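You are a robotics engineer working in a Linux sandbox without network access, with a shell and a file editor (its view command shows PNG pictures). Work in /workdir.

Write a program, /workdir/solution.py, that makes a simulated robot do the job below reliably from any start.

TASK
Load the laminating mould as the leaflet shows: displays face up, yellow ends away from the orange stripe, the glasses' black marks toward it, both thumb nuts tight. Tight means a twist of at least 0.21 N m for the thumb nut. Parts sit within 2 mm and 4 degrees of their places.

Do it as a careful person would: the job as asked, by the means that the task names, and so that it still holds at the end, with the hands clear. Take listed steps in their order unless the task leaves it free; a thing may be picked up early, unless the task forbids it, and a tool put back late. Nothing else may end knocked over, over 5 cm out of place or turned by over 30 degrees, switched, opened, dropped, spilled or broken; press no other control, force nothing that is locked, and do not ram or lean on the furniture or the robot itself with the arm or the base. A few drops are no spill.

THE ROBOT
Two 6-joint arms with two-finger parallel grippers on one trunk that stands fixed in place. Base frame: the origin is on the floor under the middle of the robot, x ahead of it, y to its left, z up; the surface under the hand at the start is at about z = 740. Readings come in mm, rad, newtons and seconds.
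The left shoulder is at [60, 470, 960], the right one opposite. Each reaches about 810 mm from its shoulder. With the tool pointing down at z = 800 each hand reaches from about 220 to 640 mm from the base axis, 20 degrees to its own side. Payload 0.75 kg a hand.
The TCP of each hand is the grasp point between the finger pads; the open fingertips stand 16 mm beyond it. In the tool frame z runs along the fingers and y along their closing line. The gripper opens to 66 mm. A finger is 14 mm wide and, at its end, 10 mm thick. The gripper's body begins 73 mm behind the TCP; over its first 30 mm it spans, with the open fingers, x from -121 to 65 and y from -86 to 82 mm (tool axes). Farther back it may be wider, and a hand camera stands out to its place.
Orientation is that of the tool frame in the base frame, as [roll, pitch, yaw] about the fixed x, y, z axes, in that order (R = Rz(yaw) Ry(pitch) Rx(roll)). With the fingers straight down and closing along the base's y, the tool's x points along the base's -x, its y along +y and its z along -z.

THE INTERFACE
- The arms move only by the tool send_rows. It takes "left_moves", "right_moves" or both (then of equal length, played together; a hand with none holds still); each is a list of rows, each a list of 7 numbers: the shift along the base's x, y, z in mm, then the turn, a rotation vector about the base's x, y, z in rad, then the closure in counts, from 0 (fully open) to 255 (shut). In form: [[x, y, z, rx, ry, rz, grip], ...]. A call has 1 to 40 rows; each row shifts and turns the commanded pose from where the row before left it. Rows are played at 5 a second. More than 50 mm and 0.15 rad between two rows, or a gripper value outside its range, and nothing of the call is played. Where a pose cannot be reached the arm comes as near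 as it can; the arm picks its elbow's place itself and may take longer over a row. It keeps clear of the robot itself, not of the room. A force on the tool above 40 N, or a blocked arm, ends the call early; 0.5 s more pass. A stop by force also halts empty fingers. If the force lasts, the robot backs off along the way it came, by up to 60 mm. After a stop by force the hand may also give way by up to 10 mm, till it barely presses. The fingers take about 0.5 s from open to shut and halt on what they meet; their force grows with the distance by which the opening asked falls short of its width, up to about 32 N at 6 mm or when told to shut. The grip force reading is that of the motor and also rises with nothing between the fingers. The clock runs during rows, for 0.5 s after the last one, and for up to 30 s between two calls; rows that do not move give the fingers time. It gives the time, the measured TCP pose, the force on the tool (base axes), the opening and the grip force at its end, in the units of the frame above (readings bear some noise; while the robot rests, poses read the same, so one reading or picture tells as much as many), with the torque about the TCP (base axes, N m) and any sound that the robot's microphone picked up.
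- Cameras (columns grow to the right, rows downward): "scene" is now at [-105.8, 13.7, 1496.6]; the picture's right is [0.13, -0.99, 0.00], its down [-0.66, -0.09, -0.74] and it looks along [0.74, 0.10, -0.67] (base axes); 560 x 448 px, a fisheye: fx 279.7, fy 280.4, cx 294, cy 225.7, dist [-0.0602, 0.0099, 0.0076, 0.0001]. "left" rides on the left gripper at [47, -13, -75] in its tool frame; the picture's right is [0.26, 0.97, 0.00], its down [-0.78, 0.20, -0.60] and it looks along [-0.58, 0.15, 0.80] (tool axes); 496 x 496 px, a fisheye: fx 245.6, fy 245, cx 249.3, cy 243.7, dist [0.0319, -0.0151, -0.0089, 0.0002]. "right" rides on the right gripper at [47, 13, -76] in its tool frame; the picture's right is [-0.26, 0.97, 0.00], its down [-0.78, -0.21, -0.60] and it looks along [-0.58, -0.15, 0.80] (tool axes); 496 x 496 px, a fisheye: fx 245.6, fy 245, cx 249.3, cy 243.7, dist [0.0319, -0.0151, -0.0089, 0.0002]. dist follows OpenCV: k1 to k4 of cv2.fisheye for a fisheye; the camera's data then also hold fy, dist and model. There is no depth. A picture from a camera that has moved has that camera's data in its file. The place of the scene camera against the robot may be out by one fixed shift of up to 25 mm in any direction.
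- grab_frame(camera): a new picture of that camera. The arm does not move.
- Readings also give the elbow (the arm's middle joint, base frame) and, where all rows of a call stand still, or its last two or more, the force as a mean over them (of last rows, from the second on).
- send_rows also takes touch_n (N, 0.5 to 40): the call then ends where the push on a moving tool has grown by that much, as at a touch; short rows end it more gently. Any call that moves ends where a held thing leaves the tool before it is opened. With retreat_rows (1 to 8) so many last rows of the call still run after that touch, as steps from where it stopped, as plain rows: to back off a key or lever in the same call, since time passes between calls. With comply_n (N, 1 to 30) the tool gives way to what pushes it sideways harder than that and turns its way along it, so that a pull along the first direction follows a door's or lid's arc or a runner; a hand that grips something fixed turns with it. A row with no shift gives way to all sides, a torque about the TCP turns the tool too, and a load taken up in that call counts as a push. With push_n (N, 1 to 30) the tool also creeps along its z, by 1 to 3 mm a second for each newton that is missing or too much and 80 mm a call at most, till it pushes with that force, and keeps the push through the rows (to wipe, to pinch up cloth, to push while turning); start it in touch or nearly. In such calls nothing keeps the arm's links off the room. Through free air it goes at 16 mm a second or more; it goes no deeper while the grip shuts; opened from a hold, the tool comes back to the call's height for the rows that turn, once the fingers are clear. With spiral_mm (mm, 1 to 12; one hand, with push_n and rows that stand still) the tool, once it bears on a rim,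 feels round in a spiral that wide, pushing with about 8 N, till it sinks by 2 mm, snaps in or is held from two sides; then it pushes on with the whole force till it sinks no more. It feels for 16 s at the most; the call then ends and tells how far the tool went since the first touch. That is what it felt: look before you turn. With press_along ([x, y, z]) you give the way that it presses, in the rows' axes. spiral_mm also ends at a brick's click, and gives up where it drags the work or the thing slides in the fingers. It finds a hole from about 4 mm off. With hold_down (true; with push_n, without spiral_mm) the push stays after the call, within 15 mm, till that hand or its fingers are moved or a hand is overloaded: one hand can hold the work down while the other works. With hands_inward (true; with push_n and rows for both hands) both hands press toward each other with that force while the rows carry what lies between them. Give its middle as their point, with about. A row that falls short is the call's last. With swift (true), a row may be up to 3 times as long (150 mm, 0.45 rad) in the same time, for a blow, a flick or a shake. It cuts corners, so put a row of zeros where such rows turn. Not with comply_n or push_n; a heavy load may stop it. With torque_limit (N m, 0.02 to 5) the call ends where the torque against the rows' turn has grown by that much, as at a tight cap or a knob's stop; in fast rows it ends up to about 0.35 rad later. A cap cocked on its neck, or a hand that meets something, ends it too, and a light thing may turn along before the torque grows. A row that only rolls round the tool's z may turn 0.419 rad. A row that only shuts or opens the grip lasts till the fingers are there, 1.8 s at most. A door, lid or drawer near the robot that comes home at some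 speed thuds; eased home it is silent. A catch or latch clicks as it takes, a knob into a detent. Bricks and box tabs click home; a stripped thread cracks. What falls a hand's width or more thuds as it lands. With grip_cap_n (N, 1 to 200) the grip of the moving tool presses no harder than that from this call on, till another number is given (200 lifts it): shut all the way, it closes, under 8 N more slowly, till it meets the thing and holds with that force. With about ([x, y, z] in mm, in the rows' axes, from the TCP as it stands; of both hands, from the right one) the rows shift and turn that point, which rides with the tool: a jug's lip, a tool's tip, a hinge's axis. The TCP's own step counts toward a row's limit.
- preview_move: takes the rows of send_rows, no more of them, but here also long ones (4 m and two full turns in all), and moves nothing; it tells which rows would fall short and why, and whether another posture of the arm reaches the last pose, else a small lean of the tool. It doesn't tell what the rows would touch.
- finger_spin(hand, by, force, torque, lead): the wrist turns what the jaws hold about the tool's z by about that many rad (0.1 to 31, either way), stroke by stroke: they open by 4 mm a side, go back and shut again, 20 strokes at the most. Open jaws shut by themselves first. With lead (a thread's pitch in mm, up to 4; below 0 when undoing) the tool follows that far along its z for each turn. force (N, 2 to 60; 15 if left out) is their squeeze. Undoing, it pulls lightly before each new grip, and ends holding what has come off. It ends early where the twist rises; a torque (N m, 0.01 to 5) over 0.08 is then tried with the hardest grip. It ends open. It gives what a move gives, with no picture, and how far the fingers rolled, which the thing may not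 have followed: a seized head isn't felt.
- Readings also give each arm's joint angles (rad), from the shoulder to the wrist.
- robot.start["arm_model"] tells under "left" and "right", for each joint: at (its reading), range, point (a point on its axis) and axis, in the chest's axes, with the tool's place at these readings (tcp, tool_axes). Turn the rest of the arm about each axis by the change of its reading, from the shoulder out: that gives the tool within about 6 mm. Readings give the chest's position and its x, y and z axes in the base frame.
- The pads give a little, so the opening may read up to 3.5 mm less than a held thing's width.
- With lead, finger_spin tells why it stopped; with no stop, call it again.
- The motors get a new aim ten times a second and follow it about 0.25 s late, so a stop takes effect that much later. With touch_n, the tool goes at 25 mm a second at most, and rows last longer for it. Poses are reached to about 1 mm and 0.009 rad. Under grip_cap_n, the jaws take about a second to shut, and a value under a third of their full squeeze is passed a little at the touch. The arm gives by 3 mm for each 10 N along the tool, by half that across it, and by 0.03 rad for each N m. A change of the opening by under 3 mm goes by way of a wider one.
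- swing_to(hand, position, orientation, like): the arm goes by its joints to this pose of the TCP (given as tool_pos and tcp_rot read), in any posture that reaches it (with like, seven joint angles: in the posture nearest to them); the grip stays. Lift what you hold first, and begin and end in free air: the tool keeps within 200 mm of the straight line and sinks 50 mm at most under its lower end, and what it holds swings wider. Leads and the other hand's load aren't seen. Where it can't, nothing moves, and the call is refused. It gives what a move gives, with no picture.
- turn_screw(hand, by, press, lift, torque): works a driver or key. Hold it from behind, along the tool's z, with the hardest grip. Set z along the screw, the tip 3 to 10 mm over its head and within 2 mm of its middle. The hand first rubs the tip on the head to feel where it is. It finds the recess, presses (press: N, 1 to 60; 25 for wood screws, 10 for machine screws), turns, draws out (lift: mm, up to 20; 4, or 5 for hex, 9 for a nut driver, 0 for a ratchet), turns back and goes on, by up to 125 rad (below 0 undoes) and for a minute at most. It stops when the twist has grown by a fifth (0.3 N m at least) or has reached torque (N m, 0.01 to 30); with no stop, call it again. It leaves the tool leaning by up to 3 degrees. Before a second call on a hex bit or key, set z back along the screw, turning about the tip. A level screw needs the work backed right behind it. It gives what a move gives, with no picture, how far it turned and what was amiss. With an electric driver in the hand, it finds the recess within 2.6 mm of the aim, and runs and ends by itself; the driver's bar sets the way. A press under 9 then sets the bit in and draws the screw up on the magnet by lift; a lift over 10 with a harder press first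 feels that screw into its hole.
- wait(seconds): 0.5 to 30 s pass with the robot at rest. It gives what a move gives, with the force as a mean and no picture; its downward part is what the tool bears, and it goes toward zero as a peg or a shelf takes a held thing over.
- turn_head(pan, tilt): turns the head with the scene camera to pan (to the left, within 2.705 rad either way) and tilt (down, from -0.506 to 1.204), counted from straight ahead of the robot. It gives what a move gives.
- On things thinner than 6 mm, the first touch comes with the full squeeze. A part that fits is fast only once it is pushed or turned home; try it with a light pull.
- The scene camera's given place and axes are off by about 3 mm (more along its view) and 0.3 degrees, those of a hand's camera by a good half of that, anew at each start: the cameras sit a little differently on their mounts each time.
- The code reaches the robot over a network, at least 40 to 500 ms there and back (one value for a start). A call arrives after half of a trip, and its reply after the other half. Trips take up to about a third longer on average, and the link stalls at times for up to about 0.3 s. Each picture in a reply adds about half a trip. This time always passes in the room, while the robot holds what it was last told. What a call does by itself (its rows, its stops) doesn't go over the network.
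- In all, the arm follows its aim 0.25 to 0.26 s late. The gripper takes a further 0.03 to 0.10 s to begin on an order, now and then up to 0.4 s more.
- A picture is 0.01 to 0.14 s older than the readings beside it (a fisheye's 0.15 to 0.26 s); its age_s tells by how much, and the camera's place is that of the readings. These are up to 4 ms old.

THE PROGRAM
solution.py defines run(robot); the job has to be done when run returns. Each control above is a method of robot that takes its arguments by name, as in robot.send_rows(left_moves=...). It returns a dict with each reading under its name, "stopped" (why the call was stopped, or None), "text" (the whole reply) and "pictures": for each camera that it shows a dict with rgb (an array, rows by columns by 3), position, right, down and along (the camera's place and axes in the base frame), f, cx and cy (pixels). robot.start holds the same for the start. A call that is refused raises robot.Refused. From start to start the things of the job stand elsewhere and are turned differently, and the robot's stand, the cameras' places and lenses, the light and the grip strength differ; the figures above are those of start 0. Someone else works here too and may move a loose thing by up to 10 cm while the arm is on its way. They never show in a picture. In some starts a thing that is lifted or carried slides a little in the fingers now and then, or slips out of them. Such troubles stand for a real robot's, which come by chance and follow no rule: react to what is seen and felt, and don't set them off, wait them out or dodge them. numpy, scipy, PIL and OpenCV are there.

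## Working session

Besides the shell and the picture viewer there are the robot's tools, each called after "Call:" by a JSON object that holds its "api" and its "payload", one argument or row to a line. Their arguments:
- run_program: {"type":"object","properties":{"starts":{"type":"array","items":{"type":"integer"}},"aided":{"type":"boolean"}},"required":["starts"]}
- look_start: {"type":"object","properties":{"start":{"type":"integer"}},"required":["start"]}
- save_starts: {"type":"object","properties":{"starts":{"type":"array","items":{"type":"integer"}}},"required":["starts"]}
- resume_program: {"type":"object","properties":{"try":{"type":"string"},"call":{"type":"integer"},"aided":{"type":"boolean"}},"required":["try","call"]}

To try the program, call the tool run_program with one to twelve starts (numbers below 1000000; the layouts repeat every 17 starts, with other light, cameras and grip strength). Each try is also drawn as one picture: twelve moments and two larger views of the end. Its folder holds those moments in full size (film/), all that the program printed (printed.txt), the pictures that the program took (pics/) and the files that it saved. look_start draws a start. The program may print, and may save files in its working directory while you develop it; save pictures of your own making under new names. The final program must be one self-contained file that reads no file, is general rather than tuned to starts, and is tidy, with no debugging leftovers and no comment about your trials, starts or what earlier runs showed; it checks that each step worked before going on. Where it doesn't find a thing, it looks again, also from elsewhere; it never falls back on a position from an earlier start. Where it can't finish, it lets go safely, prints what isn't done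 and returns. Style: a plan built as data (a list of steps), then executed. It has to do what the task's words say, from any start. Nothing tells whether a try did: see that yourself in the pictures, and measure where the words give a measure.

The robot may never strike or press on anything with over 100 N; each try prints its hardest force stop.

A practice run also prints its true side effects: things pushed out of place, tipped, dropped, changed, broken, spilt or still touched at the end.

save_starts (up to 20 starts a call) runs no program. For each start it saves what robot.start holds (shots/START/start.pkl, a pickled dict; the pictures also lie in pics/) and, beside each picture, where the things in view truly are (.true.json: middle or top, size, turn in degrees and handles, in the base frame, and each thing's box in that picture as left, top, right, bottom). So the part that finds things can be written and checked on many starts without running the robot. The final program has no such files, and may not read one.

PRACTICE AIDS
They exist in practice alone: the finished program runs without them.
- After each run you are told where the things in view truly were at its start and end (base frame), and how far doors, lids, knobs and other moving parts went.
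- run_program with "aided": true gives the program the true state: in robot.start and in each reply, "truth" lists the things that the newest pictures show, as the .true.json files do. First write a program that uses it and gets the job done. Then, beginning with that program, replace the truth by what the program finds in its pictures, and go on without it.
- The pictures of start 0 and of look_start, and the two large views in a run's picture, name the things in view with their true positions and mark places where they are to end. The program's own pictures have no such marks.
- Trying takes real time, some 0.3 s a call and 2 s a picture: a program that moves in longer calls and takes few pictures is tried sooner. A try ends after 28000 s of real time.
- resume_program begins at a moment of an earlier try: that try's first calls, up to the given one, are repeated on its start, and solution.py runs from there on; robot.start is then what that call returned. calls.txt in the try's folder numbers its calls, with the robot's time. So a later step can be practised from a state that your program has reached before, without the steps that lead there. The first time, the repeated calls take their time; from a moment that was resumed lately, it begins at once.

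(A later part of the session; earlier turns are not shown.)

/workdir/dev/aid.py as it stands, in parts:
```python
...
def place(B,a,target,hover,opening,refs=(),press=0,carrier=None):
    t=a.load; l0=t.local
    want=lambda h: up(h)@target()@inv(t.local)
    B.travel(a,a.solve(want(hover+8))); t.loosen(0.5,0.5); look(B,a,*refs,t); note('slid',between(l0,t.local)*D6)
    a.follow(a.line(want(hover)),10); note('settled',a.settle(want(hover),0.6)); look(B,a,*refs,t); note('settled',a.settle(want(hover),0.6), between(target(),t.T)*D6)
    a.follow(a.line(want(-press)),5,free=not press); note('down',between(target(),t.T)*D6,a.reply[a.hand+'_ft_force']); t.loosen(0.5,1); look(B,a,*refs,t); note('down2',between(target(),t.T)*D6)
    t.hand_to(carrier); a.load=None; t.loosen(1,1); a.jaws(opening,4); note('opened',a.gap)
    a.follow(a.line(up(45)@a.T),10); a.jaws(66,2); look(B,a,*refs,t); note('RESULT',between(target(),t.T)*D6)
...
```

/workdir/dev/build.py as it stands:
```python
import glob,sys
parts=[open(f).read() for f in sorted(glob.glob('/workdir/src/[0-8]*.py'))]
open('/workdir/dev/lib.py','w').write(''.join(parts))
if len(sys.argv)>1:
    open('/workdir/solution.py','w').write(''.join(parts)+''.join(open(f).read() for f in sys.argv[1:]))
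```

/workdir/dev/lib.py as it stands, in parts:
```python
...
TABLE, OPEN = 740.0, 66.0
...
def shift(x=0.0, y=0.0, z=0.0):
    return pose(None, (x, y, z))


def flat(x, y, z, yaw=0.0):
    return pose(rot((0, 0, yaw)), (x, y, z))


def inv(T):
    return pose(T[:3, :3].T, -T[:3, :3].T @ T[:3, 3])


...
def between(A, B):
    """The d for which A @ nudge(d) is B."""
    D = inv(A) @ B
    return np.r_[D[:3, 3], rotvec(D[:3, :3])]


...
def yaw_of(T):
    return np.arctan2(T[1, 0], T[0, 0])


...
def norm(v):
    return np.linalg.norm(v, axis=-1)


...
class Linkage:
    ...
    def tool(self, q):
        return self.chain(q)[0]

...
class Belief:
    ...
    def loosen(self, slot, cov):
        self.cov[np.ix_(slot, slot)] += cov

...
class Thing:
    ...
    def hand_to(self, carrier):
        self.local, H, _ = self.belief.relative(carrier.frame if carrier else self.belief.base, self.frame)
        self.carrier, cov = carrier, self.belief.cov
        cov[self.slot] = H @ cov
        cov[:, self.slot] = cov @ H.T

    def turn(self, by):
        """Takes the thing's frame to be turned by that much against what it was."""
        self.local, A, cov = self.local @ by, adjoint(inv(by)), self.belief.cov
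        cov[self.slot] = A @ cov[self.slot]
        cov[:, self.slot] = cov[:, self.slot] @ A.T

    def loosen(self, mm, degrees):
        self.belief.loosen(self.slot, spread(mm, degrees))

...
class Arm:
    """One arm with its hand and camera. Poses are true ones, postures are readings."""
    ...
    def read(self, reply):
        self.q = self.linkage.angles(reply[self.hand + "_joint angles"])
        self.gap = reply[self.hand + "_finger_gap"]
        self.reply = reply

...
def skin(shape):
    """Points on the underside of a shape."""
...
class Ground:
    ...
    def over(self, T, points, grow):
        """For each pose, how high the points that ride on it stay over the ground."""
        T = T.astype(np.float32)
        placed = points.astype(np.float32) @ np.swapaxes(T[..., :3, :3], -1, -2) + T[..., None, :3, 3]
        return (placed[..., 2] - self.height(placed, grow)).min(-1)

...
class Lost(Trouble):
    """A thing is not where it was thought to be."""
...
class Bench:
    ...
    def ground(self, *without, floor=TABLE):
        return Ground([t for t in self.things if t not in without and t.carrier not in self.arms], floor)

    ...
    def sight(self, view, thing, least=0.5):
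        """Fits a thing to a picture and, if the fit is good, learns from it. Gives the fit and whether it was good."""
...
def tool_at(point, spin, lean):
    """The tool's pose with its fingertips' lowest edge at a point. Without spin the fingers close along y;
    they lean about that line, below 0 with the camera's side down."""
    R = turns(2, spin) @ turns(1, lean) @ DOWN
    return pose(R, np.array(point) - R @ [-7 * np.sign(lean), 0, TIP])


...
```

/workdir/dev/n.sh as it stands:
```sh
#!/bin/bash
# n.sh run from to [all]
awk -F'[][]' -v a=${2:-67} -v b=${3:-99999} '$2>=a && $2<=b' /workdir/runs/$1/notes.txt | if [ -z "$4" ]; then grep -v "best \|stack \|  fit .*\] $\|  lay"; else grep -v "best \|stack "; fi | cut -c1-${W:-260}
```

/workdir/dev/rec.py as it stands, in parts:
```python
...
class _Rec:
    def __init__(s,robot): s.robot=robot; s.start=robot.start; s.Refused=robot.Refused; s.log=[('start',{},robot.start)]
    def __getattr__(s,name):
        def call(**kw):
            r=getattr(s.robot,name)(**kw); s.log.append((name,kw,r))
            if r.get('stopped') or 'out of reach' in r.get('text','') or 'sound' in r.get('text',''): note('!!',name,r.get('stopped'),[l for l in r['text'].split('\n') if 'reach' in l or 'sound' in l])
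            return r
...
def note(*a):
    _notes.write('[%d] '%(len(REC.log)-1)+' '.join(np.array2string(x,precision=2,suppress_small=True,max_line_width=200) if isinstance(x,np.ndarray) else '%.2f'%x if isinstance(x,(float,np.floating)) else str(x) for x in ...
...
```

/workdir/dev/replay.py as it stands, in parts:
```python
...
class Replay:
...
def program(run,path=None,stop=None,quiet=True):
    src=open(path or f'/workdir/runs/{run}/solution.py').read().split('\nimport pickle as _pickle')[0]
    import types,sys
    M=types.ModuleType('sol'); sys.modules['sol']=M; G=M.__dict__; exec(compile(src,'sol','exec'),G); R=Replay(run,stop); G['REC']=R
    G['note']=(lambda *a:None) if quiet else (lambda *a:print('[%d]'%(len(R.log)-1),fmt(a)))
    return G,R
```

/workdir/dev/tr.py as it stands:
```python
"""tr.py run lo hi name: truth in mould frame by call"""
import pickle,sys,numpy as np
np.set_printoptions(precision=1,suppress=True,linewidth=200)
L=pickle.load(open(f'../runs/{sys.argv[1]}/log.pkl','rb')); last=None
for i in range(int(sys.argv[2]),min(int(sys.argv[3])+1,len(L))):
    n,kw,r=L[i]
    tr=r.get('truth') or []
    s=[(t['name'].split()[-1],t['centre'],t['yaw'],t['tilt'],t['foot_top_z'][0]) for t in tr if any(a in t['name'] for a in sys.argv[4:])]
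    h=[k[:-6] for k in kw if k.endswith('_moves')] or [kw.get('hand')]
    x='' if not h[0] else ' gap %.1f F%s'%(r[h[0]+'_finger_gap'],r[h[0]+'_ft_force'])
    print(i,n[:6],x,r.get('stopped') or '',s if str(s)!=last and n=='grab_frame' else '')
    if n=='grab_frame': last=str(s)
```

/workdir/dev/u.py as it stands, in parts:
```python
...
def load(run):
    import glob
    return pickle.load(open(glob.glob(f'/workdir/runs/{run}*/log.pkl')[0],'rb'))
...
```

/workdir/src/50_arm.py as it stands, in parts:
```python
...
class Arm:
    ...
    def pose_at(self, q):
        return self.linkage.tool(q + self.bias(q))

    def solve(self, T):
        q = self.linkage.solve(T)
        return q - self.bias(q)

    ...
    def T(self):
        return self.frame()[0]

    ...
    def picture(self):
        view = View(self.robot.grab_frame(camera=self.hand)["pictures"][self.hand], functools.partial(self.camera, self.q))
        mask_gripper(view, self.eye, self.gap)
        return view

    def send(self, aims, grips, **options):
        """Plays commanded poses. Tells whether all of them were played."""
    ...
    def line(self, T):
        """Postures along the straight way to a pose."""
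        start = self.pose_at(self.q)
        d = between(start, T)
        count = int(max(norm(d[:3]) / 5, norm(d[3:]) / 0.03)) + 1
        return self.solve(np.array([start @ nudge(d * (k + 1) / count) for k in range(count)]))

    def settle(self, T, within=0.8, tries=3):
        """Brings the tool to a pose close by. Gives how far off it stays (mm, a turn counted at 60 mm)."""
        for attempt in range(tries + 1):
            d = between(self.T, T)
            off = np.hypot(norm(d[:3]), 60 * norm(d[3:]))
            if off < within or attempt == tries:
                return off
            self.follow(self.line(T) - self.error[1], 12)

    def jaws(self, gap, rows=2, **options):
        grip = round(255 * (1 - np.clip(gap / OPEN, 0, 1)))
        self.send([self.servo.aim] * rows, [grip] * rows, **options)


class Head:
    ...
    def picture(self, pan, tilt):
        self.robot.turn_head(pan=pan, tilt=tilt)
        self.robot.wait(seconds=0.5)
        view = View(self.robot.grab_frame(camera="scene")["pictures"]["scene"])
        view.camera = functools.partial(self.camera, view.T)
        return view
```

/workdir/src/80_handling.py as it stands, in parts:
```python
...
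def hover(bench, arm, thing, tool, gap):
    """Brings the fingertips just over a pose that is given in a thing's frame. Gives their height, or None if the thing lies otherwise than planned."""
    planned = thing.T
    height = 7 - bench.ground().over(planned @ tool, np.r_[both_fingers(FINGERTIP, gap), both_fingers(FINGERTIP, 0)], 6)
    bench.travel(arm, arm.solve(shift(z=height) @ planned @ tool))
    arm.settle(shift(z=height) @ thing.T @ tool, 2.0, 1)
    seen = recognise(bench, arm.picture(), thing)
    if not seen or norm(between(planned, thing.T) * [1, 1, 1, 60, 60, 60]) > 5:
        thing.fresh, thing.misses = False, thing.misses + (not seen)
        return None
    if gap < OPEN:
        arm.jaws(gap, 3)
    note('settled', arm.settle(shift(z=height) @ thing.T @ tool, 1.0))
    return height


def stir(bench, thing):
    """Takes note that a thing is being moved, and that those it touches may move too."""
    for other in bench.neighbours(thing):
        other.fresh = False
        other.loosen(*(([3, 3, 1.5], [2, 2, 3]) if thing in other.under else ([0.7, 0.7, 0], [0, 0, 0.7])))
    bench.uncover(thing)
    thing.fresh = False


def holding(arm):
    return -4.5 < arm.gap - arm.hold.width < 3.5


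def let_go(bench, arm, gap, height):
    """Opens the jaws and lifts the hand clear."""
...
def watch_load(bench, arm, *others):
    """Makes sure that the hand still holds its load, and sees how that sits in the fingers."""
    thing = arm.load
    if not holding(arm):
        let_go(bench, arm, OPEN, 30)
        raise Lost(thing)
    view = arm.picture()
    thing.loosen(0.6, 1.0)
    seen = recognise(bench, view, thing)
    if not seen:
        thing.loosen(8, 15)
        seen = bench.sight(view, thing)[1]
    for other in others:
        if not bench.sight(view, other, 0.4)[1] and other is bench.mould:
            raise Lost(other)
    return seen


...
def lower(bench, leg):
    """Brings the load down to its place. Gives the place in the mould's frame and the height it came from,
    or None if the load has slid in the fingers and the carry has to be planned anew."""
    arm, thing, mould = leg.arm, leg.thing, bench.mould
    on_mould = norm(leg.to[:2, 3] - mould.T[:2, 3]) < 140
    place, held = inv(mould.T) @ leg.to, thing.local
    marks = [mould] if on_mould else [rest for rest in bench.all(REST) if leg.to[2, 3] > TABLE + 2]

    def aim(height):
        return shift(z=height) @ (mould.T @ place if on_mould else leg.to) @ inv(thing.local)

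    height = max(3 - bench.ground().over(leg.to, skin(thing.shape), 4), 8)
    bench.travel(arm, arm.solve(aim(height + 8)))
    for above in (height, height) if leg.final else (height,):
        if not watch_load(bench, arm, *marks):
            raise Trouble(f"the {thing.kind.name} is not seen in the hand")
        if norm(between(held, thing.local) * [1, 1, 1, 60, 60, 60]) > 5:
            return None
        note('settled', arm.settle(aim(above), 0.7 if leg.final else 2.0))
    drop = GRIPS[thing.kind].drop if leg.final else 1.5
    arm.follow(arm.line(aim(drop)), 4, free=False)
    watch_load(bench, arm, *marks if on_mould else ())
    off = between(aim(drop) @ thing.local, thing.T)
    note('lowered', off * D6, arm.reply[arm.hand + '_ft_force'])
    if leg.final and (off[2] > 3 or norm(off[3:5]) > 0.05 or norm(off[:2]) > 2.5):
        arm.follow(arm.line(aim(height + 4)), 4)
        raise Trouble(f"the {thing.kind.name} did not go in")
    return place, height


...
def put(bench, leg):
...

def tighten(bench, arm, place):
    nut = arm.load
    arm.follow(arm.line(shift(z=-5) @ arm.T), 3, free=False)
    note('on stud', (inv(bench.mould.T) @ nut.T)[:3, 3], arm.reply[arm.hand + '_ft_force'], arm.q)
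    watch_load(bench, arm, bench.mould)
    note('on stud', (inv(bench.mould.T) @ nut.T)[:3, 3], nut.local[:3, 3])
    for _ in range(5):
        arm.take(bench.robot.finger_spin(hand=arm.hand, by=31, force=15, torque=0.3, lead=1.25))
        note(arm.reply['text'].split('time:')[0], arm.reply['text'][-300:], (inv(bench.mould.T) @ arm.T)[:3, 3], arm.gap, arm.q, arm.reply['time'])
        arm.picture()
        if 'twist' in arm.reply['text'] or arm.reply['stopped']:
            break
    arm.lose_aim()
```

```bash
cd /workdir/dev && cat > t33.py <<'E'
import sys; from replay import *
G,R=program(sys.argv[1]); Arm=G['Arm']; f=Arm.follow; out=[]
def follow(s,path,pace,free=True):
    q0=s.q.copy(); goal=np.atleast_2d(path)[-1]; r=f(s,path,pace,free)
    n=len(R.log)-1
    if n>66:
        d=G['between'](s.linkage.tool(goal),s.linkage.tool(s.q)); dd=s.linkage.tool(s.q)[:3,3]-s.linkage.tool(goal)[:3,3]
        print(n,s.hand[0],'rows',len(R.log[-1][1][s.hand+'_moves']),'dt %.1f'%(R.log[-1][2]['time']-max(x[2].get('time',0) for x in R.log[-3:-1])),'move',np.clip((goal-q0)*1000,-99,99).round().astype(int),'miss',((s.q-goal)*1000).round().astype(int),dd.round(1),'' if free else 'pressed')
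    return r
Arm.follow=follow
try: G['run'](Replay.__new__(Replay) if 0 else R)
except End: pass
E
export OMP_NUM_THREADS=1 OPENBLAS_NUM_THREADS=1; (python t33.py 014_start11 | head -28 > o &  python t33.py 014_start1 | sed -n 8,50p > o2; wait); cat o; echo; cat o2
```

```text
Traceback (most recent call last):
  File "/workdir/dev/t33.py", line 11, in <module>
    try: G['run'](Replay.__new__(Replay) if 0 else R)
         ~~~~~~~~^^^^^^^^^^^^^^^^^^^^^^^^^^^^^^^^^^^^
  File "sol", line 2174, in run
  File "sol", line 2156, in carry_out
  File "sol", line 2121, in advance
NameError: name 'describe' is not defined
Traceback (most recent call last):
  File "/workdir/dev/t33.py", line 11, in <module>
    try: G['run'](Replay.__new__(Replay) if 0 else R)
         ~~~~~~~~^^^^^^^^^^^^^^^^^^^^^^^^^^^^^^^^^^^^
  File "sol", line 2174, in run
  File "sol", line 2156, in carry_out
  File "sol", line 2121, in advance
NameError: name 'describe' is not defined
```

```bash
cd /workdir/dev && python - <<'E'
s=open('replay.py').read()
s=s.replace("G['REC']=R","G['REC']=R; G['describe']=lambda m:''; G['D6']=np.array([1,1,1,57.3,57.3,57.3])")
open('replay.py','w').write(s)
E
export OMP_NUM_THREADS=1 OPENBLAS_NUM_THREADS=1; (python t33.py 014_start11 | head -24 > o &  python t33.py 014_start1 | sed -n 8,45p > o2; wait); cat o; echo; cat o2
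```

```text
67 l rows 6 dt 2.5 move [ -2  85  24   2 -99  -7] miss [-4 -5  7  3 -2 -7] [-1.1  1.8  0.2] 
68 l rows 3 dt 1.2 move [ 4  5 -7 -3  2  7] miss [-2 -1  2  3  7 -6] [-1.7  1.4 -0.2] 
71 l rows 3 dt 1.2 move [ 3  1  0  2 -5  1] miss [ 4  4  0 -2  1  6] [-1.1 -0.9 -1.3] 
72 l rows 3 dt 1.2 move [-5 -4  0  2 -1 -6] miss [ 0 -1  0  1  3  0] [-0.3  0.2  0.4] 
73 l rows 8 dt 2.3 move [  0  70   9  -1 -81   0] miss [ 0  0 -2  1  3  0] [ 0.3 -0.1  0.4] 
75 l rows 9 dt 2.4 move [  0 -88 -13   0  99  -1] miss [ 0  9  0 -2  0  1] [-1.1  1.  -3.4] 
77 l rows 40 dt 9.3 move [ 99  99 -99   0  99 -99] miss [  0  15 -12   0  12  -3] [-0.5  0.4 -4.4] 
79 l rows 4 dt 1.8 move [  1  -2  17  -3 -28   5] miss [-1  2 -3  0  5  2] [ 0.   0.7 -0.4] 
80 l rows 3 dt 1.2 move [ 1 -2  3  1 -5 -2] miss [-1  2 -1  1  5  0] [-0.5  1.  -1. ] 
81 l rows 3 dt 1.3 move [ 1 -2  1 -1 -5  0] miss [-1  2 -1 -1  5  0] [-0.2  1.2 -0.9] 
83 l rows 3 dt 1.6 move [ 1 -2  0  1 -5  1] miss [-1  2  0 -1  3 -1] [ 0.1  1.  -0.8] 
84 l rows 3 dt 1.2 move [ 1 -2  0  1 -3  1] miss [-1  0  3  2 -4 -1] [ 0.   0.  -0.6] 
85 l rows 3 dt 1.2 move [ 1  0 -3 -3  4  1] miss [-1  0  9  2 -7 -1] [-0.6  1.2 -2.4] 
86 l rows 7 dt 2.0 move [  1  35   6  -2 -42   1] miss [-1 -9  8  2 -2 -2] [-0.3  0.7  2.5] pressed
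89 l rows 9 dt 2.5 move [  0 -71 -43   2  99  -1] miss [ 0 -2 -4 -2  4  1] [ 0.6 -0.2  1.9] 
92 l rows 29 dt 7.1 move [ -2  -3 -20   8  35  99] miss [  2   1 -20  -3  24  -2] [ 0.3 -0.9  5.6] 
94 l rows 6 dt 2.5 move [ -2  40  57   2 -99   3] miss [-2 -2 -1  0  2  2] [1.  0.7 1.1] 
97 l rows 3 dt 1.2 move [ 2  1  3 -1 -2 -2] miss [-2 -1  2 -1 -3  0] [1.2 0.7 0.1] 
98 l rows 3 dt 1.2 move [ 2  1 -2  1  3  0] miss [ 2  1 -5 -1 -1  0] [ 0.3 -1.6  1. ] 
99 l rows 3 dt 1.3 move [-2 -1  5  1  1  0] miss [ 2  1 -5  1  2  0] [-0.3 -1.2  1. ] 
100 l rows 8 dt 2.2 move [ -2  41  25  -1 -65   0] miss [ 2 -1  0  1  2  0] [-0.8 -0.4  0.7] 
102 l rows 9 dt 2.7 move [  0 -53 -28   0  81   0] miss [ 0 18  5 -2 -5  0] [ -1.4   2.6 -10.9] 
104 l rows 40 dt 9.3 move [ -2  -5  -4  -2 -12 -99] miss [ 35  14 -34  28  58  29] [-21.3 -10.5   2. ] 
106 l rows 7 dt 2.0 move [  0 -36 -37   0  73   0] miss [-19  -5 -17 -19  -2 -30] [14.4  3.5  7.7] 

84 l rows 6 dt 2.5 move [ -2  89  26   2 -99  -5] miss [-7  0  2  2  4 -9] [-1.7  1.5 -0.2] 
85 l rows 3 dt 1.2 move [ 7  0 -2 -2 -4  9] miss [ 4  0 -1 -7 -3  5] [ 1.  -0.4  0.2] 
88 l rows 3 dt 1.2 move [-1  2  3  7 -2  0] miss [ 1  5 -5 -7  5  0] [ 0.3  0.6 -0.5] 
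89 l rows 3 dt 1.3 move [-1 -6  5  7 -5  0] miss [ 0  3 -6 -5 -5  0] [3.1 0.8 0.3] 
90 l rows 3 dt 1.2 move [ 0 -3  6  5  5  0] miss [ -6  -1  -3   5   7 -12] [0.1 1.1 0.9] 
91 l rows 8 dt 2.2 move [  6  94  13  -5 -99  12] miss [-6  0 -4 -3  4 -7] [0.9 2.  0.6] 
93 l rows 9 dt 2.4 move [  0 -99 -15   0  99   0] miss [-2  9 -4  0  1 -5] [ 0.3  0.6 -1.9] 
96 l rows 1 dt 0.8 move [ 99  99 -99   5  99 -99] miss [ -9  14 -14   4  22 -10] [ 1.4  3.1 -2.8] 
98 l rows 4 dt 1.9 move [ 10   0  19  -6 -42  13] miss [-1  0  7  1 -5 -1] [-1.1  1.3 -2. ] 
99 l rows 3 dt 1.2 move [ 1  0 -7 -1  5  1] miss [-1  0  4  1 -4 -1] [-0.2  0.5 -1.1] 
100 l rows 3 dt 1.2 move [ 1  0 -4 -1  4  1] miss [-1  0  2  1  0 -1] [-0.3  0.6 -0.6] 
102 l rows 3 dt 1.7 move [ 0  0 -4  0  1  0] miss [ 0  0  1  0 -3  0] [ 0.3 -0.3 -0.1] 
103 l rows 3 dt 1.2 move [0 0 0 0 4 0] miss [ 0  0  0  0 -4  0] [ 0.5 -0.5 -0. ] 
104 l rows 3 dt 1.3 move [0 0 0 0 4 0] miss [ 0  0  1  0 -4  0] [ 0.3 -0.2 -0.3] 
105 l rows 7 dt 2.0 move [  0  42  12   0 -51   0] miss [ 0 -2  2  0 -7  0] [ 0.9 -0.6  0.5] pressed
108 l rows 9 dt 2.5 move [  0 -88 -36   0  99   1] miss [ 0 -3 -5  2 -1 -1] [ 1.3 -1.8  2.7] 
111 l rows 32 dt 14.2 move [-99 -99  99 -51  99  99] miss [ 8 -5 -7 -7 15  9] [-1.  -1.4  3.2] 
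112 r rows 21 dt 4.9 move [-99  99 -99  12 -99  99] miss [ 1  0 -5  0 12  5] [-0.3 -0.9  1.5] 
114 r rows 10 dt 3.2 move [ -1  67  30   0 -99 -99] miss [ 1  5 -4  0 -1  1] [ 0.6 -0.2 -2. ] 
115 r rows 3 dt 1.2 move [-1 -5  4  0  1 -1] miss [-2  5 -2  0 -3  1] [-0.6  0.6 -2.5] 
118 r rows 3 dt 1.4 move [ 1 -4 -1 -2  5 10] miss [-1  2  1  0 -3 -3] [-0.6  0.4 -1.5] 
119 r rows 3 dt 1.2 move [ 1 -3 -1  0  3  2] miss [ 0  1  1  2 -2  2] [ 0.1 -0.3 -0.9] 
120 r rows 6 dt 1.8 move [  1  29   2  -2 -31  -2] miss [-1  1  2  2  4 -2] [-1.2 -1.2 -1.3] 
122 r rows 7 dt 2.3 move [  0 -43  -5   0  48   0] miss [ 0  6 -4 -2  2  0] [-0.6  0.3 -2.4] 
124 r rows 10 dt 3.2 move [-99  99 -99  -7  99 -99] miss [-2  0 -9  2  8  0] [-0.7  0.9  2.8] 
126 r rows 5 dt 2.2 move [ 10   0  37 -26 -37   5] miss [ 2  0 -7  2  7 -1] [ 1.3 -0.6  2.1] 
127 r rows 3 dt 1.3 move [-1  0  7 -1 -8  1] miss [ 1  0 21  1 -9 -1] [-0.8 -3.3 -6.4] 
128 r rows 4 dt 1.4 move [ -1   0 -21  -1   9   1] miss [ 1  0 -2 -1 -2 -1] [1.  0.2 0.5] 
130 r rows 3 dt 1.6 move [-4 -5 12  3 -7  3] miss [ 1  5 -1 -1 -2  0] [ 0.4 -0.2 -2.6] 
131 r rows 3 dt 1.2 move [ 0 -5  1  1  2  0] miss [ 0  5 -1 -1 -4  0] [ 0.1  0.4 -2.7] 
132 r rows 3 dt 1.3 move [ 0 -5  1  1  4  0] miss [ 1  3 -1 -1  1  0] [ 0.2 -0.5 -1.5] 
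133 r rows 3 dt 1.2 move [ -1   4  14   3 -20   1] miss [ 1 -2  7  0 -6 -1] [ 0.4 -0.7 -1.2] pressed
135 r rows 3 dt 1.6 move [  1   5   6   1 -12   0] miss [-2 -3  8 -1 -5  0] [-1.2  0.2 -0.7] pressed
140 r rows 9 dt 2.4 move [  1 -31 -99   0  99  -4] miss [ -1 -19 -25  -2   1 -10] [ 2.6  6.  19.2] 
143 r rows 25 dt 7.2 move [ 99 -99  99  19 -99  99] miss [  1   2  10   2 -22   0] [ 1.4 -1.6 -3.7] 
144 l rows 22 dt 5.2 move [ 99  99 -99  99 -67  99] miss [ 7 -5  7  2 -4  4] [-3.5 -2.   0.9] 
146 l rows 10 dt 3.3 move [  6  47  59 -36 -99  99] miss [ 1 -4  4  5 -1  3] [-1.5 -0.6  1.2] 
147 l rows 3 dt 1.2 move [-1  4 -4 -5  1 -3] miss [-1 -2  2  3  4  0] [-0.8  0.8  0.6] 
```

```bash
cd /workdir
python - <<'E'
p='src/50_arm.py'; s=open(p).read()
s=s.replace('''    def settle(self, T, within=0.8, tries=3):
        """Brings the tool to a pose close by. Gives how far off it stays (mm, a turn counted at 60 mm)."""
        for attempt in range(tries + 1):
            d = between(self.T, T)
            off = np.hypot(norm(d[:3]), 60 * norm(d[3:]))
''','''    def settle(self, T, within=1.0, tries=2):
        """Brings the tool to a pose close by. Gives how far off it stays (mm; height and turn count less)."""
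        for attempt in range(tries + 1):
            off = np.hypot(norm((self.T - T)[:3, 3] * [1, 1, 0.25]), 40 * norm(between(self.T, T)[3:]))
''')
s=s.replace('''    def jaws(self''','''    def roll(self, angle, step, lead, **options):
        """Turns the hand about its axis, step rad a row, and advances by lead mm for each turn. Tells whether it got there."""
        angles = np.linspace(0, angle, int(angle / step) + 2)[1:]
        aims = [self.servo.aim @ flat(0, 0, lead * a / (2 * np.pi), a) for a in angles]
        return self.send(aims, [self.grip] * len(aims), **options)

    def jaws(self''')
open(p,'w').write(s)
p='src/80_handling.py'; s=open(p).read()
s=s.replace("note('settled', arm.settle(shift(z=height) @ thing.T @ tool, 1.0))","note('settled', arm.settle(shift(z=height) @ thing.T @ tool, 1.3))")
s=s.replace("arm.settle(aim(above), 0.7 if leg.final else 2.0)","arm.settle(aim(above), 0.9 if leg.final else 2.0)")
s=s.replace("""    stir(bench, thing)
    thing.hand_to(arm)
""","""    stir(bench, thing)
    height = max(height, 4 - bench.ground(thing).over(thing.T, skin(thing.shape), 4))
    thing.hand_to(arm)
""")
s=s.replace("""    if not holding(arm):
        let_go(bench, arm, OPEN, 30)
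        raise Lost(thing)
""","""    if arm.gap < 3:
        let_go(bench, arm, OPEN, 30)
        raise Lost(thing)
""")
s=s[:s.index("def tighten")]+'''def tighten(bench, arm, place):
    nut, mould, h = arm.load, bench.mould, arm.hand
    arm.follow(arm.line(shift(z=-5.5) @ arm.T), 3, free=False)
    note('on stud', (inv(mould.T) @ nut.T)[:3, 3], arm.reply[h + '_ft_force'], arm.q)
    turned = 0
    for stroke in range(10):
        before = arm.q[5]
        done = not arm.roll(min(arm.q[5] - arm.linkage.low[5] - 0.1, 5.6), 0.145 if turned < 22 else 0.07, 1.25, torque_limit=0.25)
        turned += before - arm.q[5]
        note('rolled', before - arm.q[5], turned, (inv(mould.T) @ arm.T)[:3, 3], arm.gap, arm.reply[h + '_ft_force'], arm.reply[h + '_moment'], arm.reply['stopped'])
        if arm.load:
            nut.hand_to(mould)
            arm.load = None
        arm.jaws(46, 3)
        if done:
            break
        z = 49 - 1.25 * turned / (2 * np.pi)
        nut.put(flat(*place[:2, 3], z, yaw_of(inv(mould.T) @ arm.T)), [0.3, 0.3, 2], [0.5, 0.5, 15])
        def grasp():
            q = arm.solve(mould.T @ tool_at((*place[:2, 3], nut.local[2, 3] + 6), 0, 0))
            return np.r_[q[:5], 2.9]
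        arm.follow(grasp(), 49)
        mould.loosen([1, 1, 0], [0, 0, 0.5])
        view = arm.picture()
        bench.sight(view, mould, 0.4), bench.sight(view, nut)
        note('nut', nut.local[:3, 3], mould.T[:2, 3], np.degrees(yaw_of(mould.T)), 'settled', arm.settle(arm.pose_at(grasp())))
        arm.jaws(0, 5, grip_cap_n=40)
        note('closed', arm.gap, (inv(mould.T) @ arm.T)[:3, 3], arm.reply[h + '_ft_force'], arm.reply[h + '_moment'])
    place[2, 3] = 43
    nut.hand_to(None)
'''
open(p,'w').write(s)
s=open('dev/rec.py').read()
s=s.replace("""            r=getattr(s.robot,name)(**kw); s.log""","""            if len(s.log)<len(s.old):
                e=s.old[len(s.log)]; assert e[0]==name and set(e[1])==set(kw),('diverged',len(s.log),name,e[0]); s.log.append(e); return e[2]
            r=getattr(s.robot,name)(**kw); s.log""")
s=s.replace("""s.log=[('start',{},robot.start)]
""","""s.old=[]; s.resume(); s.log=[('start',{},s.start)]
    def resume(s):
        if s.start['time']>1:
            run,call=open('/workdir/dev/resume.txt').read().split()
            s.old=_pickle.load(open(f'/workdir/runs/{run}/log.pkl','rb'))[:int(call)+1]; s.start=s.old[0][2]
""")
open('dev/rec.py','w').write(s)
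E
grep -n "out of reach\|sound" dev/rec.py | cut -c1-80; python dev/build.py dev/rec.py
```

```text
20:            if r.get('stopped') or 'out of reach' in r.get('text','') or 'sou
```

Call:
{"api": "run_program", "payload": {
  "starts": [9,11,14,1],
  "aided": true
}}

```text
start 9: the program ran to its end; ended at 400 s after 169 calls; force stops 0; side effects: wm guide is still touched; picture: runs/015_start9/film.png
truly, at the start (base frame, mm): laminating mould middle [330.0, 25.0, 766.0], turned -90.0 degrees; end guide middle [356.0, -130.0, 751.0], turned -167.0 degrees; end guide middle [614.0, -266.0, 751.0], turned -65.0 degrees; end guide middle [332.0, -204.0, 751.0], turned -34.0 degrees; end guide middle [488.0, -180.0, 751.0], turned -103.0 degrees; silicone pad middle [587.0, 439.0, 744.0], turned -142.0 degrees; silicone pad middle [588.0, 271.0, 751.0], turned -126.0 degrees; bare display middle [499.0, -49.0, 754.0], turned 75.0 degrees; bare display middle [571.0, -7.0, 752.0], turned -124.0 degrees; cover glass middle [521.0, -61.0, 752.0], turned -122.0 degrees; cover glass middle [519.0, 30.0, 754.0], turned 99.0 degrees; press plate middle [331.0, 316.0, 759.0], turned -81.0 degrees; thumb nut middle [627.0, -115.0, 748.0], turned 129.0 degrees; thumb nut middle [398.0, -309.0, 748.0], turned 85.0 degrees; sheet rest middle [522.0, 148.0, 745.0], turned -92.0 degrees; battery cell middle [295.0, -405.0, 743.0], turned -84.0 degrees
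truly, at the end (base frame, mm): laminating mould middle [330.0, 25.0, 766.0], turned -90.0 degrees; end guide middle [267.0, 73.0, 765.0], turned 90.0 degrees; end guide middle [268.0, -590.0, 1006.0], turned 155.0 degrees; end guide middle [267.0, -23.0, 765.0], turned 90.0 degrees; end guide middle [394.0, -23.0, 765.0], turned -90.0 degrees; silicone pad middle [587.0, 439.0, 744.0], turned -142.0 degrees; silicone pad middle [588.0, 271.0, 751.0], turned -126.0 degrees; bare display middle [499.0, -49.0, 754.0], turned 75.0 degrees; bare display middle [571.0, -7.0, 752.0], turned -124.0 degrees; cover glass middle [521.0, -61.0, 752.0], turned -122.0 degrees; cover glass middle [519.0, 30.0, 754.0], turned 99.0 degrees; press plate middle [331.0, 316.0, 759.0], turned -81.0 degrees; thumb nut middle [627.0, -115.0, 748.0], turned 129.0 degrees; thumb nut middle [398.0, -309.0, 748.0], turned 85.0 degrees; battery cell middle [295.0, -470.0, 743.0], turned -90.0 degrees; earpiece middle [375.0, -470.0, 743.0], turned -96.0 degrees
Stopped: the end guide is not seen in the hand. Not done: set the end guides on their pins, arms inward; lay a pad in each bay; lay the displays on the pads, yellow ends away from the stripe; lay the glasses on the displays, black marks toward the stripe; set the press plate over the studs; tighten a thumb nut on each stud

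start 11: the program ran to its end; ended at 441 s after 209 calls; force stops 0; side effects: wm guide is still touched; picture: runs/015_start11/film.png
truly, at the start (base frame, mm): laminating mould middle [366.0, 38.0, 766.0], turned -90.0 degrees; end guide middle [628.0, -338.0, 751.0], turned -59.0 degrees; end guide middle [492.0, -167.0, 751.0], turned 108.0 degrees; end guide middle [398.0, -281.0, 751.0], turned 117.0 degrees; end guide middle [301.0, -269.0, 751.0], turned -1.0 degrees; silicone pad middle [648.0, 418.0, 748.0], turned -92.0 degrees; silicone pad middle [618.0, 283.0, 752.0], turned 101.0 degrees; bare display middle [580.0, -46.0, 752.0], turned -4.0 degrees; bare display middle [515.0, 151.0, 752.0], turned -174.0 degrees; cover glass middle [646.0, 224.0, 750.0], turned 92.0 degrees; cover glass middle [610.0, 36.0, 751.0], turned 97.0 degrees; press plate middle [395.0, 299.0, 759.0], turned -88.0 degrees; thumb nut middle [683.0, -178.0, 748.0], turned -105.0 degrees; thumb nut middle [329.0, -162.0, 748.0], turned -158.0 degrees; sheet rest middle [563.0, 150.0, 745.0], turned -90.0 degrees; battery cell middle [345.0, -405.0, 743.0], turned -84.0 degrees
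truly, at the end (base frame, mm): laminating mould middle [366.0, 38.0, 766.0], turned -90.0 degrees; end guide middle [303.0, 85.0, 765.0], turned 90.0 degrees; end guide middle [430.0, -10.0, 765.0], turned -90.0 degrees; end guide middle [272.0, -587.0, 1010.0], turned 154.0 degrees; end guide middle [303.0, -10.0, 765.0], turned 90.0 degrees; silicone pad middle [648.0, 418.0, 748.0], turned -92.0 degrees; silicone pad middle [618.0, 283.0, 752.0], turned 101.0 degrees; bare display middle [580.0, -46.0, 752.0], turned -4.0 degrees; bare display middle [515.0, 151.0, 752.0], turned -174.0 degrees; cover glass middle [646.0, 224.0, 750.0], turned 92.0 degrees; cover glass middle [610.0, 36.0, 751.0], turned 97.0 degrees; press plate middle [395.0, 299.0, 759.0], turned -88.0 degrees; thumb nut middle [683.0, -178.0, 748.0], turned -105.0 degrees; thumb nut middle [329.0, -162.0, 748.0], turned -158.0 degrees; battery cell middle [345.0, -470.0, 743.0], turned -90.0 degrees; earpiece middle [425.0, -470.0, 743.0], turned -96.0 degrees
Stopped: the end guide is not seen in the hand. Not done: set the end guides on their pins, arms inward; lay a pad in each bay; lay the displays on the pads, yellow ends away from the stripe; lay the glasses on the displays, black marks toward the stripe; set the press plate over the studs; tighten a thumb nut on each stud

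start 14: the program ran to its end; ended at 367 s after 173 calls; force stops 0; side effects: wm guide is still touched; picture: runs/015_start14/film.png
truly, at the start (base frame, mm): laminating mould middle [369.0, -74.0, 766.0], turned -90.0 degrees; end guide middle [310.0, -410.0, 751.0], turned -123.0 degrees; end guide middle [432.0, -388.0, 751.0], turned -61.0 degrees; end guide middle [463.0, -290.0, 751.0], turned 28.0 degrees; end guide middle [580.0, -288.0, 751.0], turned -8.0 degrees; silicone pad middle [535.0, 256.0, 753.0], turned -85.0 degrees; silicone pad middle [626.0, 196.0, 749.0], turned 153.0 degrees; bare display middle [632.0, 63.0, 749.0], turned -100.0 degrees; bare display middle [573.0, -78.0, 753.0], turned 29.0 degrees; cover glass middle [636.0, -402.0, 741.0], turned -155.0 degrees; cover glass middle [570.0, -142.0, 752.0], turned 30.0 degrees; press plate middle [353.0, 202.0, 759.0], turned -89.0 degrees; thumb nut middle [717.0, -263.0, 748.0], turned -143.0 degrees; thumb nut middle [367.0, -287.0, 748.0], turned -49.0 degrees; zoom camera middle [505.0, -465.0, 744.0], turned -90.0 degrees; sheet rest middle [561.0, 32.0, 745.0], turned -83.0 degrees
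truly, at the end (base frame, mm): laminating mould middle [369.0, -74.0, 766.0], turned -90.0 degrees; end guide middle [306.0, -122.0, 765.0], turned 90.0 degrees; end guide middle [266.0, -603.0, 1000.0], turned -29.0 degrees; end guide middle [432.0, -122.0, 765.0], turned -90.0 degrees; end guide middle [580.0, -288.0, 751.0], turned -8.0 degrees; silicone pad middle [535.0, 256.0, 753.0], turned -85.0 degrees; silicone pad middle [626.0, 196.0, 749.0], turned 153.0 degrees; bare display middle [632.0, 63.0, 749.0], turned -100.0 degrees; bare display middle [573.0, -78.0, 753.0], turned 29.0 degrees; cover glass middle [636.0, -402.0, 741.0], turned -155.0 degrees; cover glass middle [570.0, -142.0, 752.0], turned 30.0 degrees; press plate middle [353.0, 202.0, 759.0], turned -89.0 degrees; thumb nut middle [717.0, -263.0, 748.0], turned -143.0 degrees; thumb nut middle [367.0, -287.0, 748.0], turned -49.0 degrees; battery cell middle [345.0, -570.0, 743.0], turned -90.0 degrees; battery cell middle [345.0, -505.0, 743.0], turned -84.0 degrees
Stopped: the end guide did not go in. Not done: set the end guides on their pins, arms inward; lay a pad in each bay; lay the displays on the pads, yellow ends away from the stripe; lay the glasses on the displays, black marks toward the stripe; set the press plate over the studs; tighten a thumb nut on each stud

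start 1: the program ran to its end; ended at 445 s after 209 calls; force stops 0; side effects: wm guide is still touched; picture: runs/015_start1/film.png
truly, at the start (base frame, mm): laminating mould middle [376.0, 135.0, 766.0], turned -90.0 degrees; end guide middle [367.0, -129.0, 751.0], turned 163.0 degrees; end guide middle [309.0, -55.0, 751.0], turned -164.0 degrees; end guide middle [606.0, -86.0, 751.0], turned -44.0 degrees; end guide middle [524.0, -125.0, 751.0], turned -67.0 degrees; silicone pad middle [537.0, 432.0, 753.0], turned 161.0 degrees; silicone pad middle [587.0, 86.0, 752.0], turned 63.0 degrees; bare display middle [661.0, 383.0, 741.0], turned -176.0 degrees; bare display middle [533.0, 211.0, 754.0], turned -27.0 degrees; cover glass middle [634.0, 354.0, 749.0], turned -68.0 degrees; cover glass middle [551.0, 183.0, 752.0], turned 81.0 degrees; press plate middle [381.0, 405.0, 759.0], turned -82.0 degrees; thumb nut middle [627.0, -163.0, 748.0], turned 90.0 degrees; thumb nut middle [431.0, -72.0, 748.0], turned -176.0 degrees; sheet rest middle [563.0, 250.0, 745.0], turned -90.0 degrees; battery cell middle [345.0, -305.0, 743.0], turned -84.0 degrees
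truly, at the end (base frame, mm): laminating mould middle [376.0, 135.0, 766.0], turned -90.0 degrees; end guide middle [313.0, 87.0, 765.0], turned 91.0 degrees; end guide middle [312.0, 183.0, 765.0], turned 91.0 degrees; end guide middle [606.0, -86.0, 751.0], turned -44.0 degrees; end guide middle [267.0, -589.0, 1006.0], turned 155.0 degrees; silicone pad middle [537.0, 432.0, 753.0], turned 161.0 degrees; silicone pad middle [587.0, 86.0, 752.0], turned 63.0 degrees; bare display middle [661.0, 383.0, 741.0], turned -176.0 degrees; bare display middle [533.0, 211.0, 754.0], turned -27.0 degrees; cover glass middle [634.0, 354.0, 749.0], turned -68.0 degrees; cover glass middle [551.0, 183.0, 752.0], turned 81.0 degrees; press plate middle [381.0, 405.0, 759.0], turned -82.0 degrees; thumb nut middle [627.0, -163.0, 748.0], turned 90.0 degrees; thumb nut middle [431.0, -72.0, 748.0], turned -176.0 degrees; battery cell middle [345.0, -370.0, 743.0], turned -90.0 degrees; earpiece middle [425.0, -370.0, 743.0], turned -96.0 degrees
Stopped: the mould is not where it should be. Not done: set the end guides on their pins, arms inward; lay a pad in each bay; lay the displays on the pads, yellow ends away from the stripe; lay the glasses on the displays, black marks toward the stripe; set the press plate over the studs; tighten a thumb nut on each stud
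```

```bash
cd /workdir; dev/n.sh 015_start9 128 150 all | grep -v settled; echo; dev/n.sh 015_start14 | grep -v "settled\|down\|closed" | head -40;  echo; dev/n.sh 015_start1 | grep -v "settled\|down\|closed\|in hand" | head -40
```

```text
[129]   fit end guide share 0.68 sup 598 cost 0.25 [ 0.16 -0.18 -0.27 -0.06 -0.17 -0.21] 
[129]   fit mould share 0.71 sup 1000 cost 19.96 [-0.66  0.03  2.39 -0.19  0.56  0.03] 
[132]   fit end guide share 0.69 sup 610 cost 0.02 [ 0.02 -0.06 -0.08 -0.01  0.02 -0.04] 
[132]   fit mould share 0.67 sup 1026 cost 15.02 [-1.37 -0.6   1.7  -0.19  0.62 -0.07] 
[136]   fit end guide share 0.66 sup 581 cost 0.53 [ 0.29 -0.05 -0.37 -0.16 -0.48  0.03] 
[136]   fit mould share 0.71 sup 1139 cost 12.37 [-0.25 -0.77  1.45 -0.32  0.29 -0.05] 
[136] lowered [-0.01 -0.15 -1.17 -0.14 -0.63  0.1 ] [0.2, 1.1, 1.9]
[140]   fit end guide share 0.69 sup 641 cost 0.24 [-0.17 -0.24  1.04 -0.31 -0.32 -0.1 ] 
[140]   fit mould share 0.69 sup 1363 cost 14.15 [-0.56 -0.69  1.66 -0.29  0.47 -0.03] 
[140] seated? [ 0.18  0.04  0.21 -0.26 -0.42 -0.06]
[140] MOVE gui(615,-259,-0.2)R 0.6/1.5 l-0.30 s17 p6,0,10 =(392,75,14)
[142]   fit end guide share 0.70 sup 702 cost 1.64 [ 0.44 -0.55 -0.54 -0.04 -0.15  0.09] 
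[142]   fit thumb nut share 0.77 sup 108 cost 1.54 [ 0.77  0.85 -0.81  0.02 -0.03  0.11] 
[142] MOVE gui(615,-258,-0.2)R* 0.6/1.5 l-0.30 s17 p6,0,10 =(392,75,14)
[144]   fit end guide share 0.66 sup 832 cost 3.65 [ 1.19 -0.35 -0.38  0.02 -0.21  0.16] 
[146] down [ 0.39  1.94  2.42 -0.39  0.    0.05] [-6.2, -1.2, 0.5]
[147] closed 13.10 19.50 [-0.47  0.87  0.21 -0.18 -0.03  0.06]
[149]   fit end guide share 0.43 sup 396 cost 1.59 [-0.44 -0.19  1.99 -2.53  0.56 -1.18] BAD
[149]   fit end guide share 0.44 sup 393 cost 0.51 [-0.51 -0.19  2.06 -2.43  0.59 -1.24] BAD
[149]   fit end guide share 0.46 sup 404 cost 0.04 [-0.19 -0.07  1.72 -0.21  0.27 -0.45] BAD
[149] in hand 13.10 [0. 0. 0. 0. 0. 0.] 0.00
[149] MOVE gui(614,-258,26.6)RH 0.0/0.8 l-0.30 p6,0,10 =(392,75,14)

[74] in hand 13.10 [-0.96  0.21  0.65  0.2   0.26 -0.11] 0.00
[74] MOVE gui(457,-287,27.5)RH 0.0/0.1 p0,0,7 =(437,-124,14)
[82] lowered [ 0.7  -0.58  6.52  0.28 -0.2  -0.15] [-3.2, -2.7, 10.2]
[83] TROUBLE the end guide did not go in
[83] MOVE gui(437,-125,31.4)RH 0.0/0.0 l0.01 p0,0,7 =(437,-124,14)
[91] lowered [-0.63  0.75 -0.22  0.62  0.22  0.04] [-3.7, -3.4, 1.0]
[95] seated? [-0.14  0.81  0.29  1.76 -0.47  0.01]
[95] MOVE gui(311,-416,0.1)R 0.0/0.2 p0,0,8 =(297,-124,14)
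[97]   fit thumb nut share 0.70 sup 33 cost 0.35 [ 0.34  0.14 -0.09 -0.01 -0.06  0.21] BAD
[97] MOVE gui(311,-416,0.1)R* 0.0/0.2 p0,0,8 =(297,-124,14)
[107] in hand 13.30 [-0.02  1.97  0.46  4.82 -0.29 -0.33] 0.00
[107] MOVE gui(314,-412,31.0)RH 0.0/1.8 r0.08 p0,-1,7 =(297,-124,14)
[116] lowered [-1.17 -0.06 -0.71 -3.26  0.17 -0.09] [1.3, 1.1, 2.2]
[117] TROUBLE the end guide did not go in
[117] MOVE gui(298,-123,32.2)RH 0.0/0.0 p0,0,7 =(297,-124,14)
[119]   fit end guide share 0.47 sup 518 cost 0.21 [-0.18 -0.09 -0.28 -0.13  0.17 -0.04] BAD
[119]   fit end guide share 0.47 sup 521 cost 0.04 [-0.32 -0.14 -0.45 -0.37  0.42 -0.01] BAD
[119]   fit end guide share 0.47 sup 518 cost 0.00 [-0.28 -0.14 -0.39 -0.34  0.34 -0.02] BAD
[119] TROUBLE the end guide is not seen in the hand
[119] MOVE gui(296,-125,36.8)RH 0.0/0.0 p0,0,7 =(297,-124,14)
[121]   fit end guide share 0.43 sup 469 cost 0.55 [-2.99  1.5  -4.4   1.46  6.03  1.34] BAD
[121]   fit end guide share 0.46 sup 502 cost 0.00 [-0.15 -0.08 -0.18 -0.16  0.18 -0.01] BAD
[121]   fit end guide share 0.44 sup 488 cost 0.05 [-0.39  1.39 -0.84  3.78  0.62  0.08] BAD
[121] TROUBLE the end guide is not seen in the hand
[121] MOVE gui(297,-124,37.7)RH 0.0/0.0 p0,0,7 =(297,-124,14)
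[123]   fit end guide share 0.45 sup 486 cost 0.27 [-2.99  1.35 -4.37  1.07  5.91  1.34] BAD
[123]   fit end guide share 0.47 sup 522 cost 0.00 [ 0.12 -0.22  0.21 -0.31 -0.3  -0.12] BAD
[123]   fit end guide share 0.47 sup 520 cost 0.00 [ 0.12 -0.18  0.19 -0.22 -0.32 -0.13] BAD
[123] TROUBLE the end guide is not seen in the hand
[123] MOVE gui(297,-124,37.4)RH 0.0/0.0 p0,0,7 =(297,-124,14)
[125]   fit end guide share 0.46 sup 503 cost 0.02 [-0.29  1.24 -0.71  3.42  0.51  0.03] BAD
[125]   fit end guide share 0.48 sup 524 cost 0.00 [-0.04 -0.18 -0.01 -0.34 -0.01 -0.06] BAD
[125]   fit end guide share 0.47 sup 523 cost 0.00 [-0.01 -0.17  0.02 -0.32 -0.06 -0.07] BAD
[125] TROUBLE the end guide is not seen in the hand
[125] MOVE gui(297,-123,38.1)RH 0.0/0.0 p0,0,7 =(297,-124,14)
[133] lowered [-0.92  1.15  0.46  0.75  0.68  0.27] [1.7, -0.5, 1.7]
[137] seated? [-0.22  0.47 -0.95 -0.16 -0.17 -0.25]
[137] MOVE gui(435,-387,0.1)R 0.0/0.3 p0,0,8 =(297,-28,13)
[139] MOVE gui(435,-387,0.2)R* 0.0/0.3 p0,0,8 =(297,-28,13)
[146] in hand 13.60 [ 0.2   0.03 -6.44  0.24  0.42 -0.06] 0.00

[70] MOVE gui(367,-135,-0.0)R* 0.0/0.4 l0.15 p-6,0,9 =(308,86,14)
[77] MOVE gui(366,-137,25.0)RH 0.0/0.3 l0.16 p-6,0,8 =(308,86,14)
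[84] lowered [-2.56  0.1   8.02 -1.28  0.57 -0.13] [1.4, 1.3, 6.0]
[85] TROUBLE the end guide did not go in
[85] MOVE gui(308,87,32.9)RH 0.0/0.2 l0.17 r0.03 p-6,0,8 =(308,86,14)
[94] lowered [-1.34  0.18  6.9  -2.85  0.27 -0.3 ] [-0.1, -0.6, 7.3]
[95] TROUBLE the end guide did not go in
[95] MOVE gui(309,86,31.4)RH 0.0/0.1 l0.17 r0.05 p-6,0,8 =(308,86,14)
[104] lowered [-1.35  3.28  7.89  2.95  0.51 -0.26] [-2.4, -6.2, 7.6]
[105] TROUBLE the end guide did not go in
[105] MOVE gui(307,86,33.3)RH 0.0/0.2 l0.17 p-6,0,8 =(308,86,14)
[112] lowered [-0.01  0.03 -1.14 -0.04 -0.17  0.17] [-1.5, -3.0, 1.8]
[116] seated? [ 0.12 -0.62 -0.33 -1.23 -0.36  0.08]
[116] MOVE gui(313,-61,0.1)L 0.2/0.4 l0.15 p6,0,9 =(308,182,14)
[119] MOVE gui(312,-61,0.1)L* 0.3/0.4 p0,0,8 =(308,182,14)
[129] MOVE gui(311,-57,25.0)LH 0.0/2.1 p0,0,4 >(297,-37,0)
[134] lowered [ 1.01 -0.29 -0.08  0.37  0.26 -0.21] [-3.6, 7.1, 2.1]
[138] MOVE gui(297,-37,0.3)L 0.0/0.2 p0,0,8 =(308,182,14)
[140] MOVE gui(297,-38,0.7)L* 0.0/0.2 p0,0,8 =(308,182,14)
[149] MOVE gui(297,-40,32.1)LH 0.0/0.2 r-0.05 p0,0,7 =(308,182,14)
[158] lowered [-1.65 -1.06 -1.88 -2.2   2.94  0.03] [0.7, -0.8, 0.9]
[159] TROUBLE the end guide did not go in
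[159] MOVE gui(307,182,34.7)LH 0.0/0.0 l0.05 r-0.05 p0,1,9 =(308,182,14)
[166] lowered [2.18 0.04 7.89 0.47 0.04 0.33] [-3.9, 2.6, 18.2]
[167] TROUBLE the end guide did not go in
[167] MOVE gui(308,182,34.3)LH 0.0/0.0 l0.08 p0,0,7 =(308,182,14)
[173] lowered [-0.64 -0.81 -1.34 -2.92  1.71 -0.14] [-0.5, 0.3, 7.4]
[174] TROUBLE the end guide did not go in
[174] MOVE gui(310,181,33.5)LH 0.0/0.1 l0.12 r-0.05 p0,1,7 =(308,182,14)
[182] lowered [1.06 1.76 7.01 0.15 0.31 0.5 ] [-2.4, 7.0, 18.2]
[183] TROUBLE the end guide did not go in
[183] MOVE gui(308,182,33.0)LH 0.0/1.6 l0.11 p0,0,6 =(308,182,14)
[189] lowered [-0.59 -0.45 -0.5  -0.17  0.25 -0.1 ] [-0.8, 0.4, 5.7]
[193] seated? [-0.4  -0.61 -0.61 -1.06  0.83  0.16]
[193] MOVE gui(532,-122,0.1)R 0.7/2.2 l-0.60 p5,0,11 =(448,87,14)
[196] MOVE gui(531,-123,0.1)R* 0.7/2.2 l-0.60 p5,0,11 =(448,86,14)
[203]   fit end guide share 0.27 sup 196 cost 0.80 [ 1.28  0.59 -1.03 -0.05 -0.74  0.64] BAD
[203]   fit end guide share 0.27 sup 207 cost 0.61 [-3.6   0.65  1.35 -0.35  0.74 -0.6 ] BAD
[203]   fit end guide share 0.27 sup 194 cost 0.07 [ 1.94  0.54 -1.34  0.02 -0.97  0.74] BAD
[203] MOVE gui(532,-123,24.7)RH 0.0/1.5 l-0.60 p5,0,11 =(448,86,14)
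```

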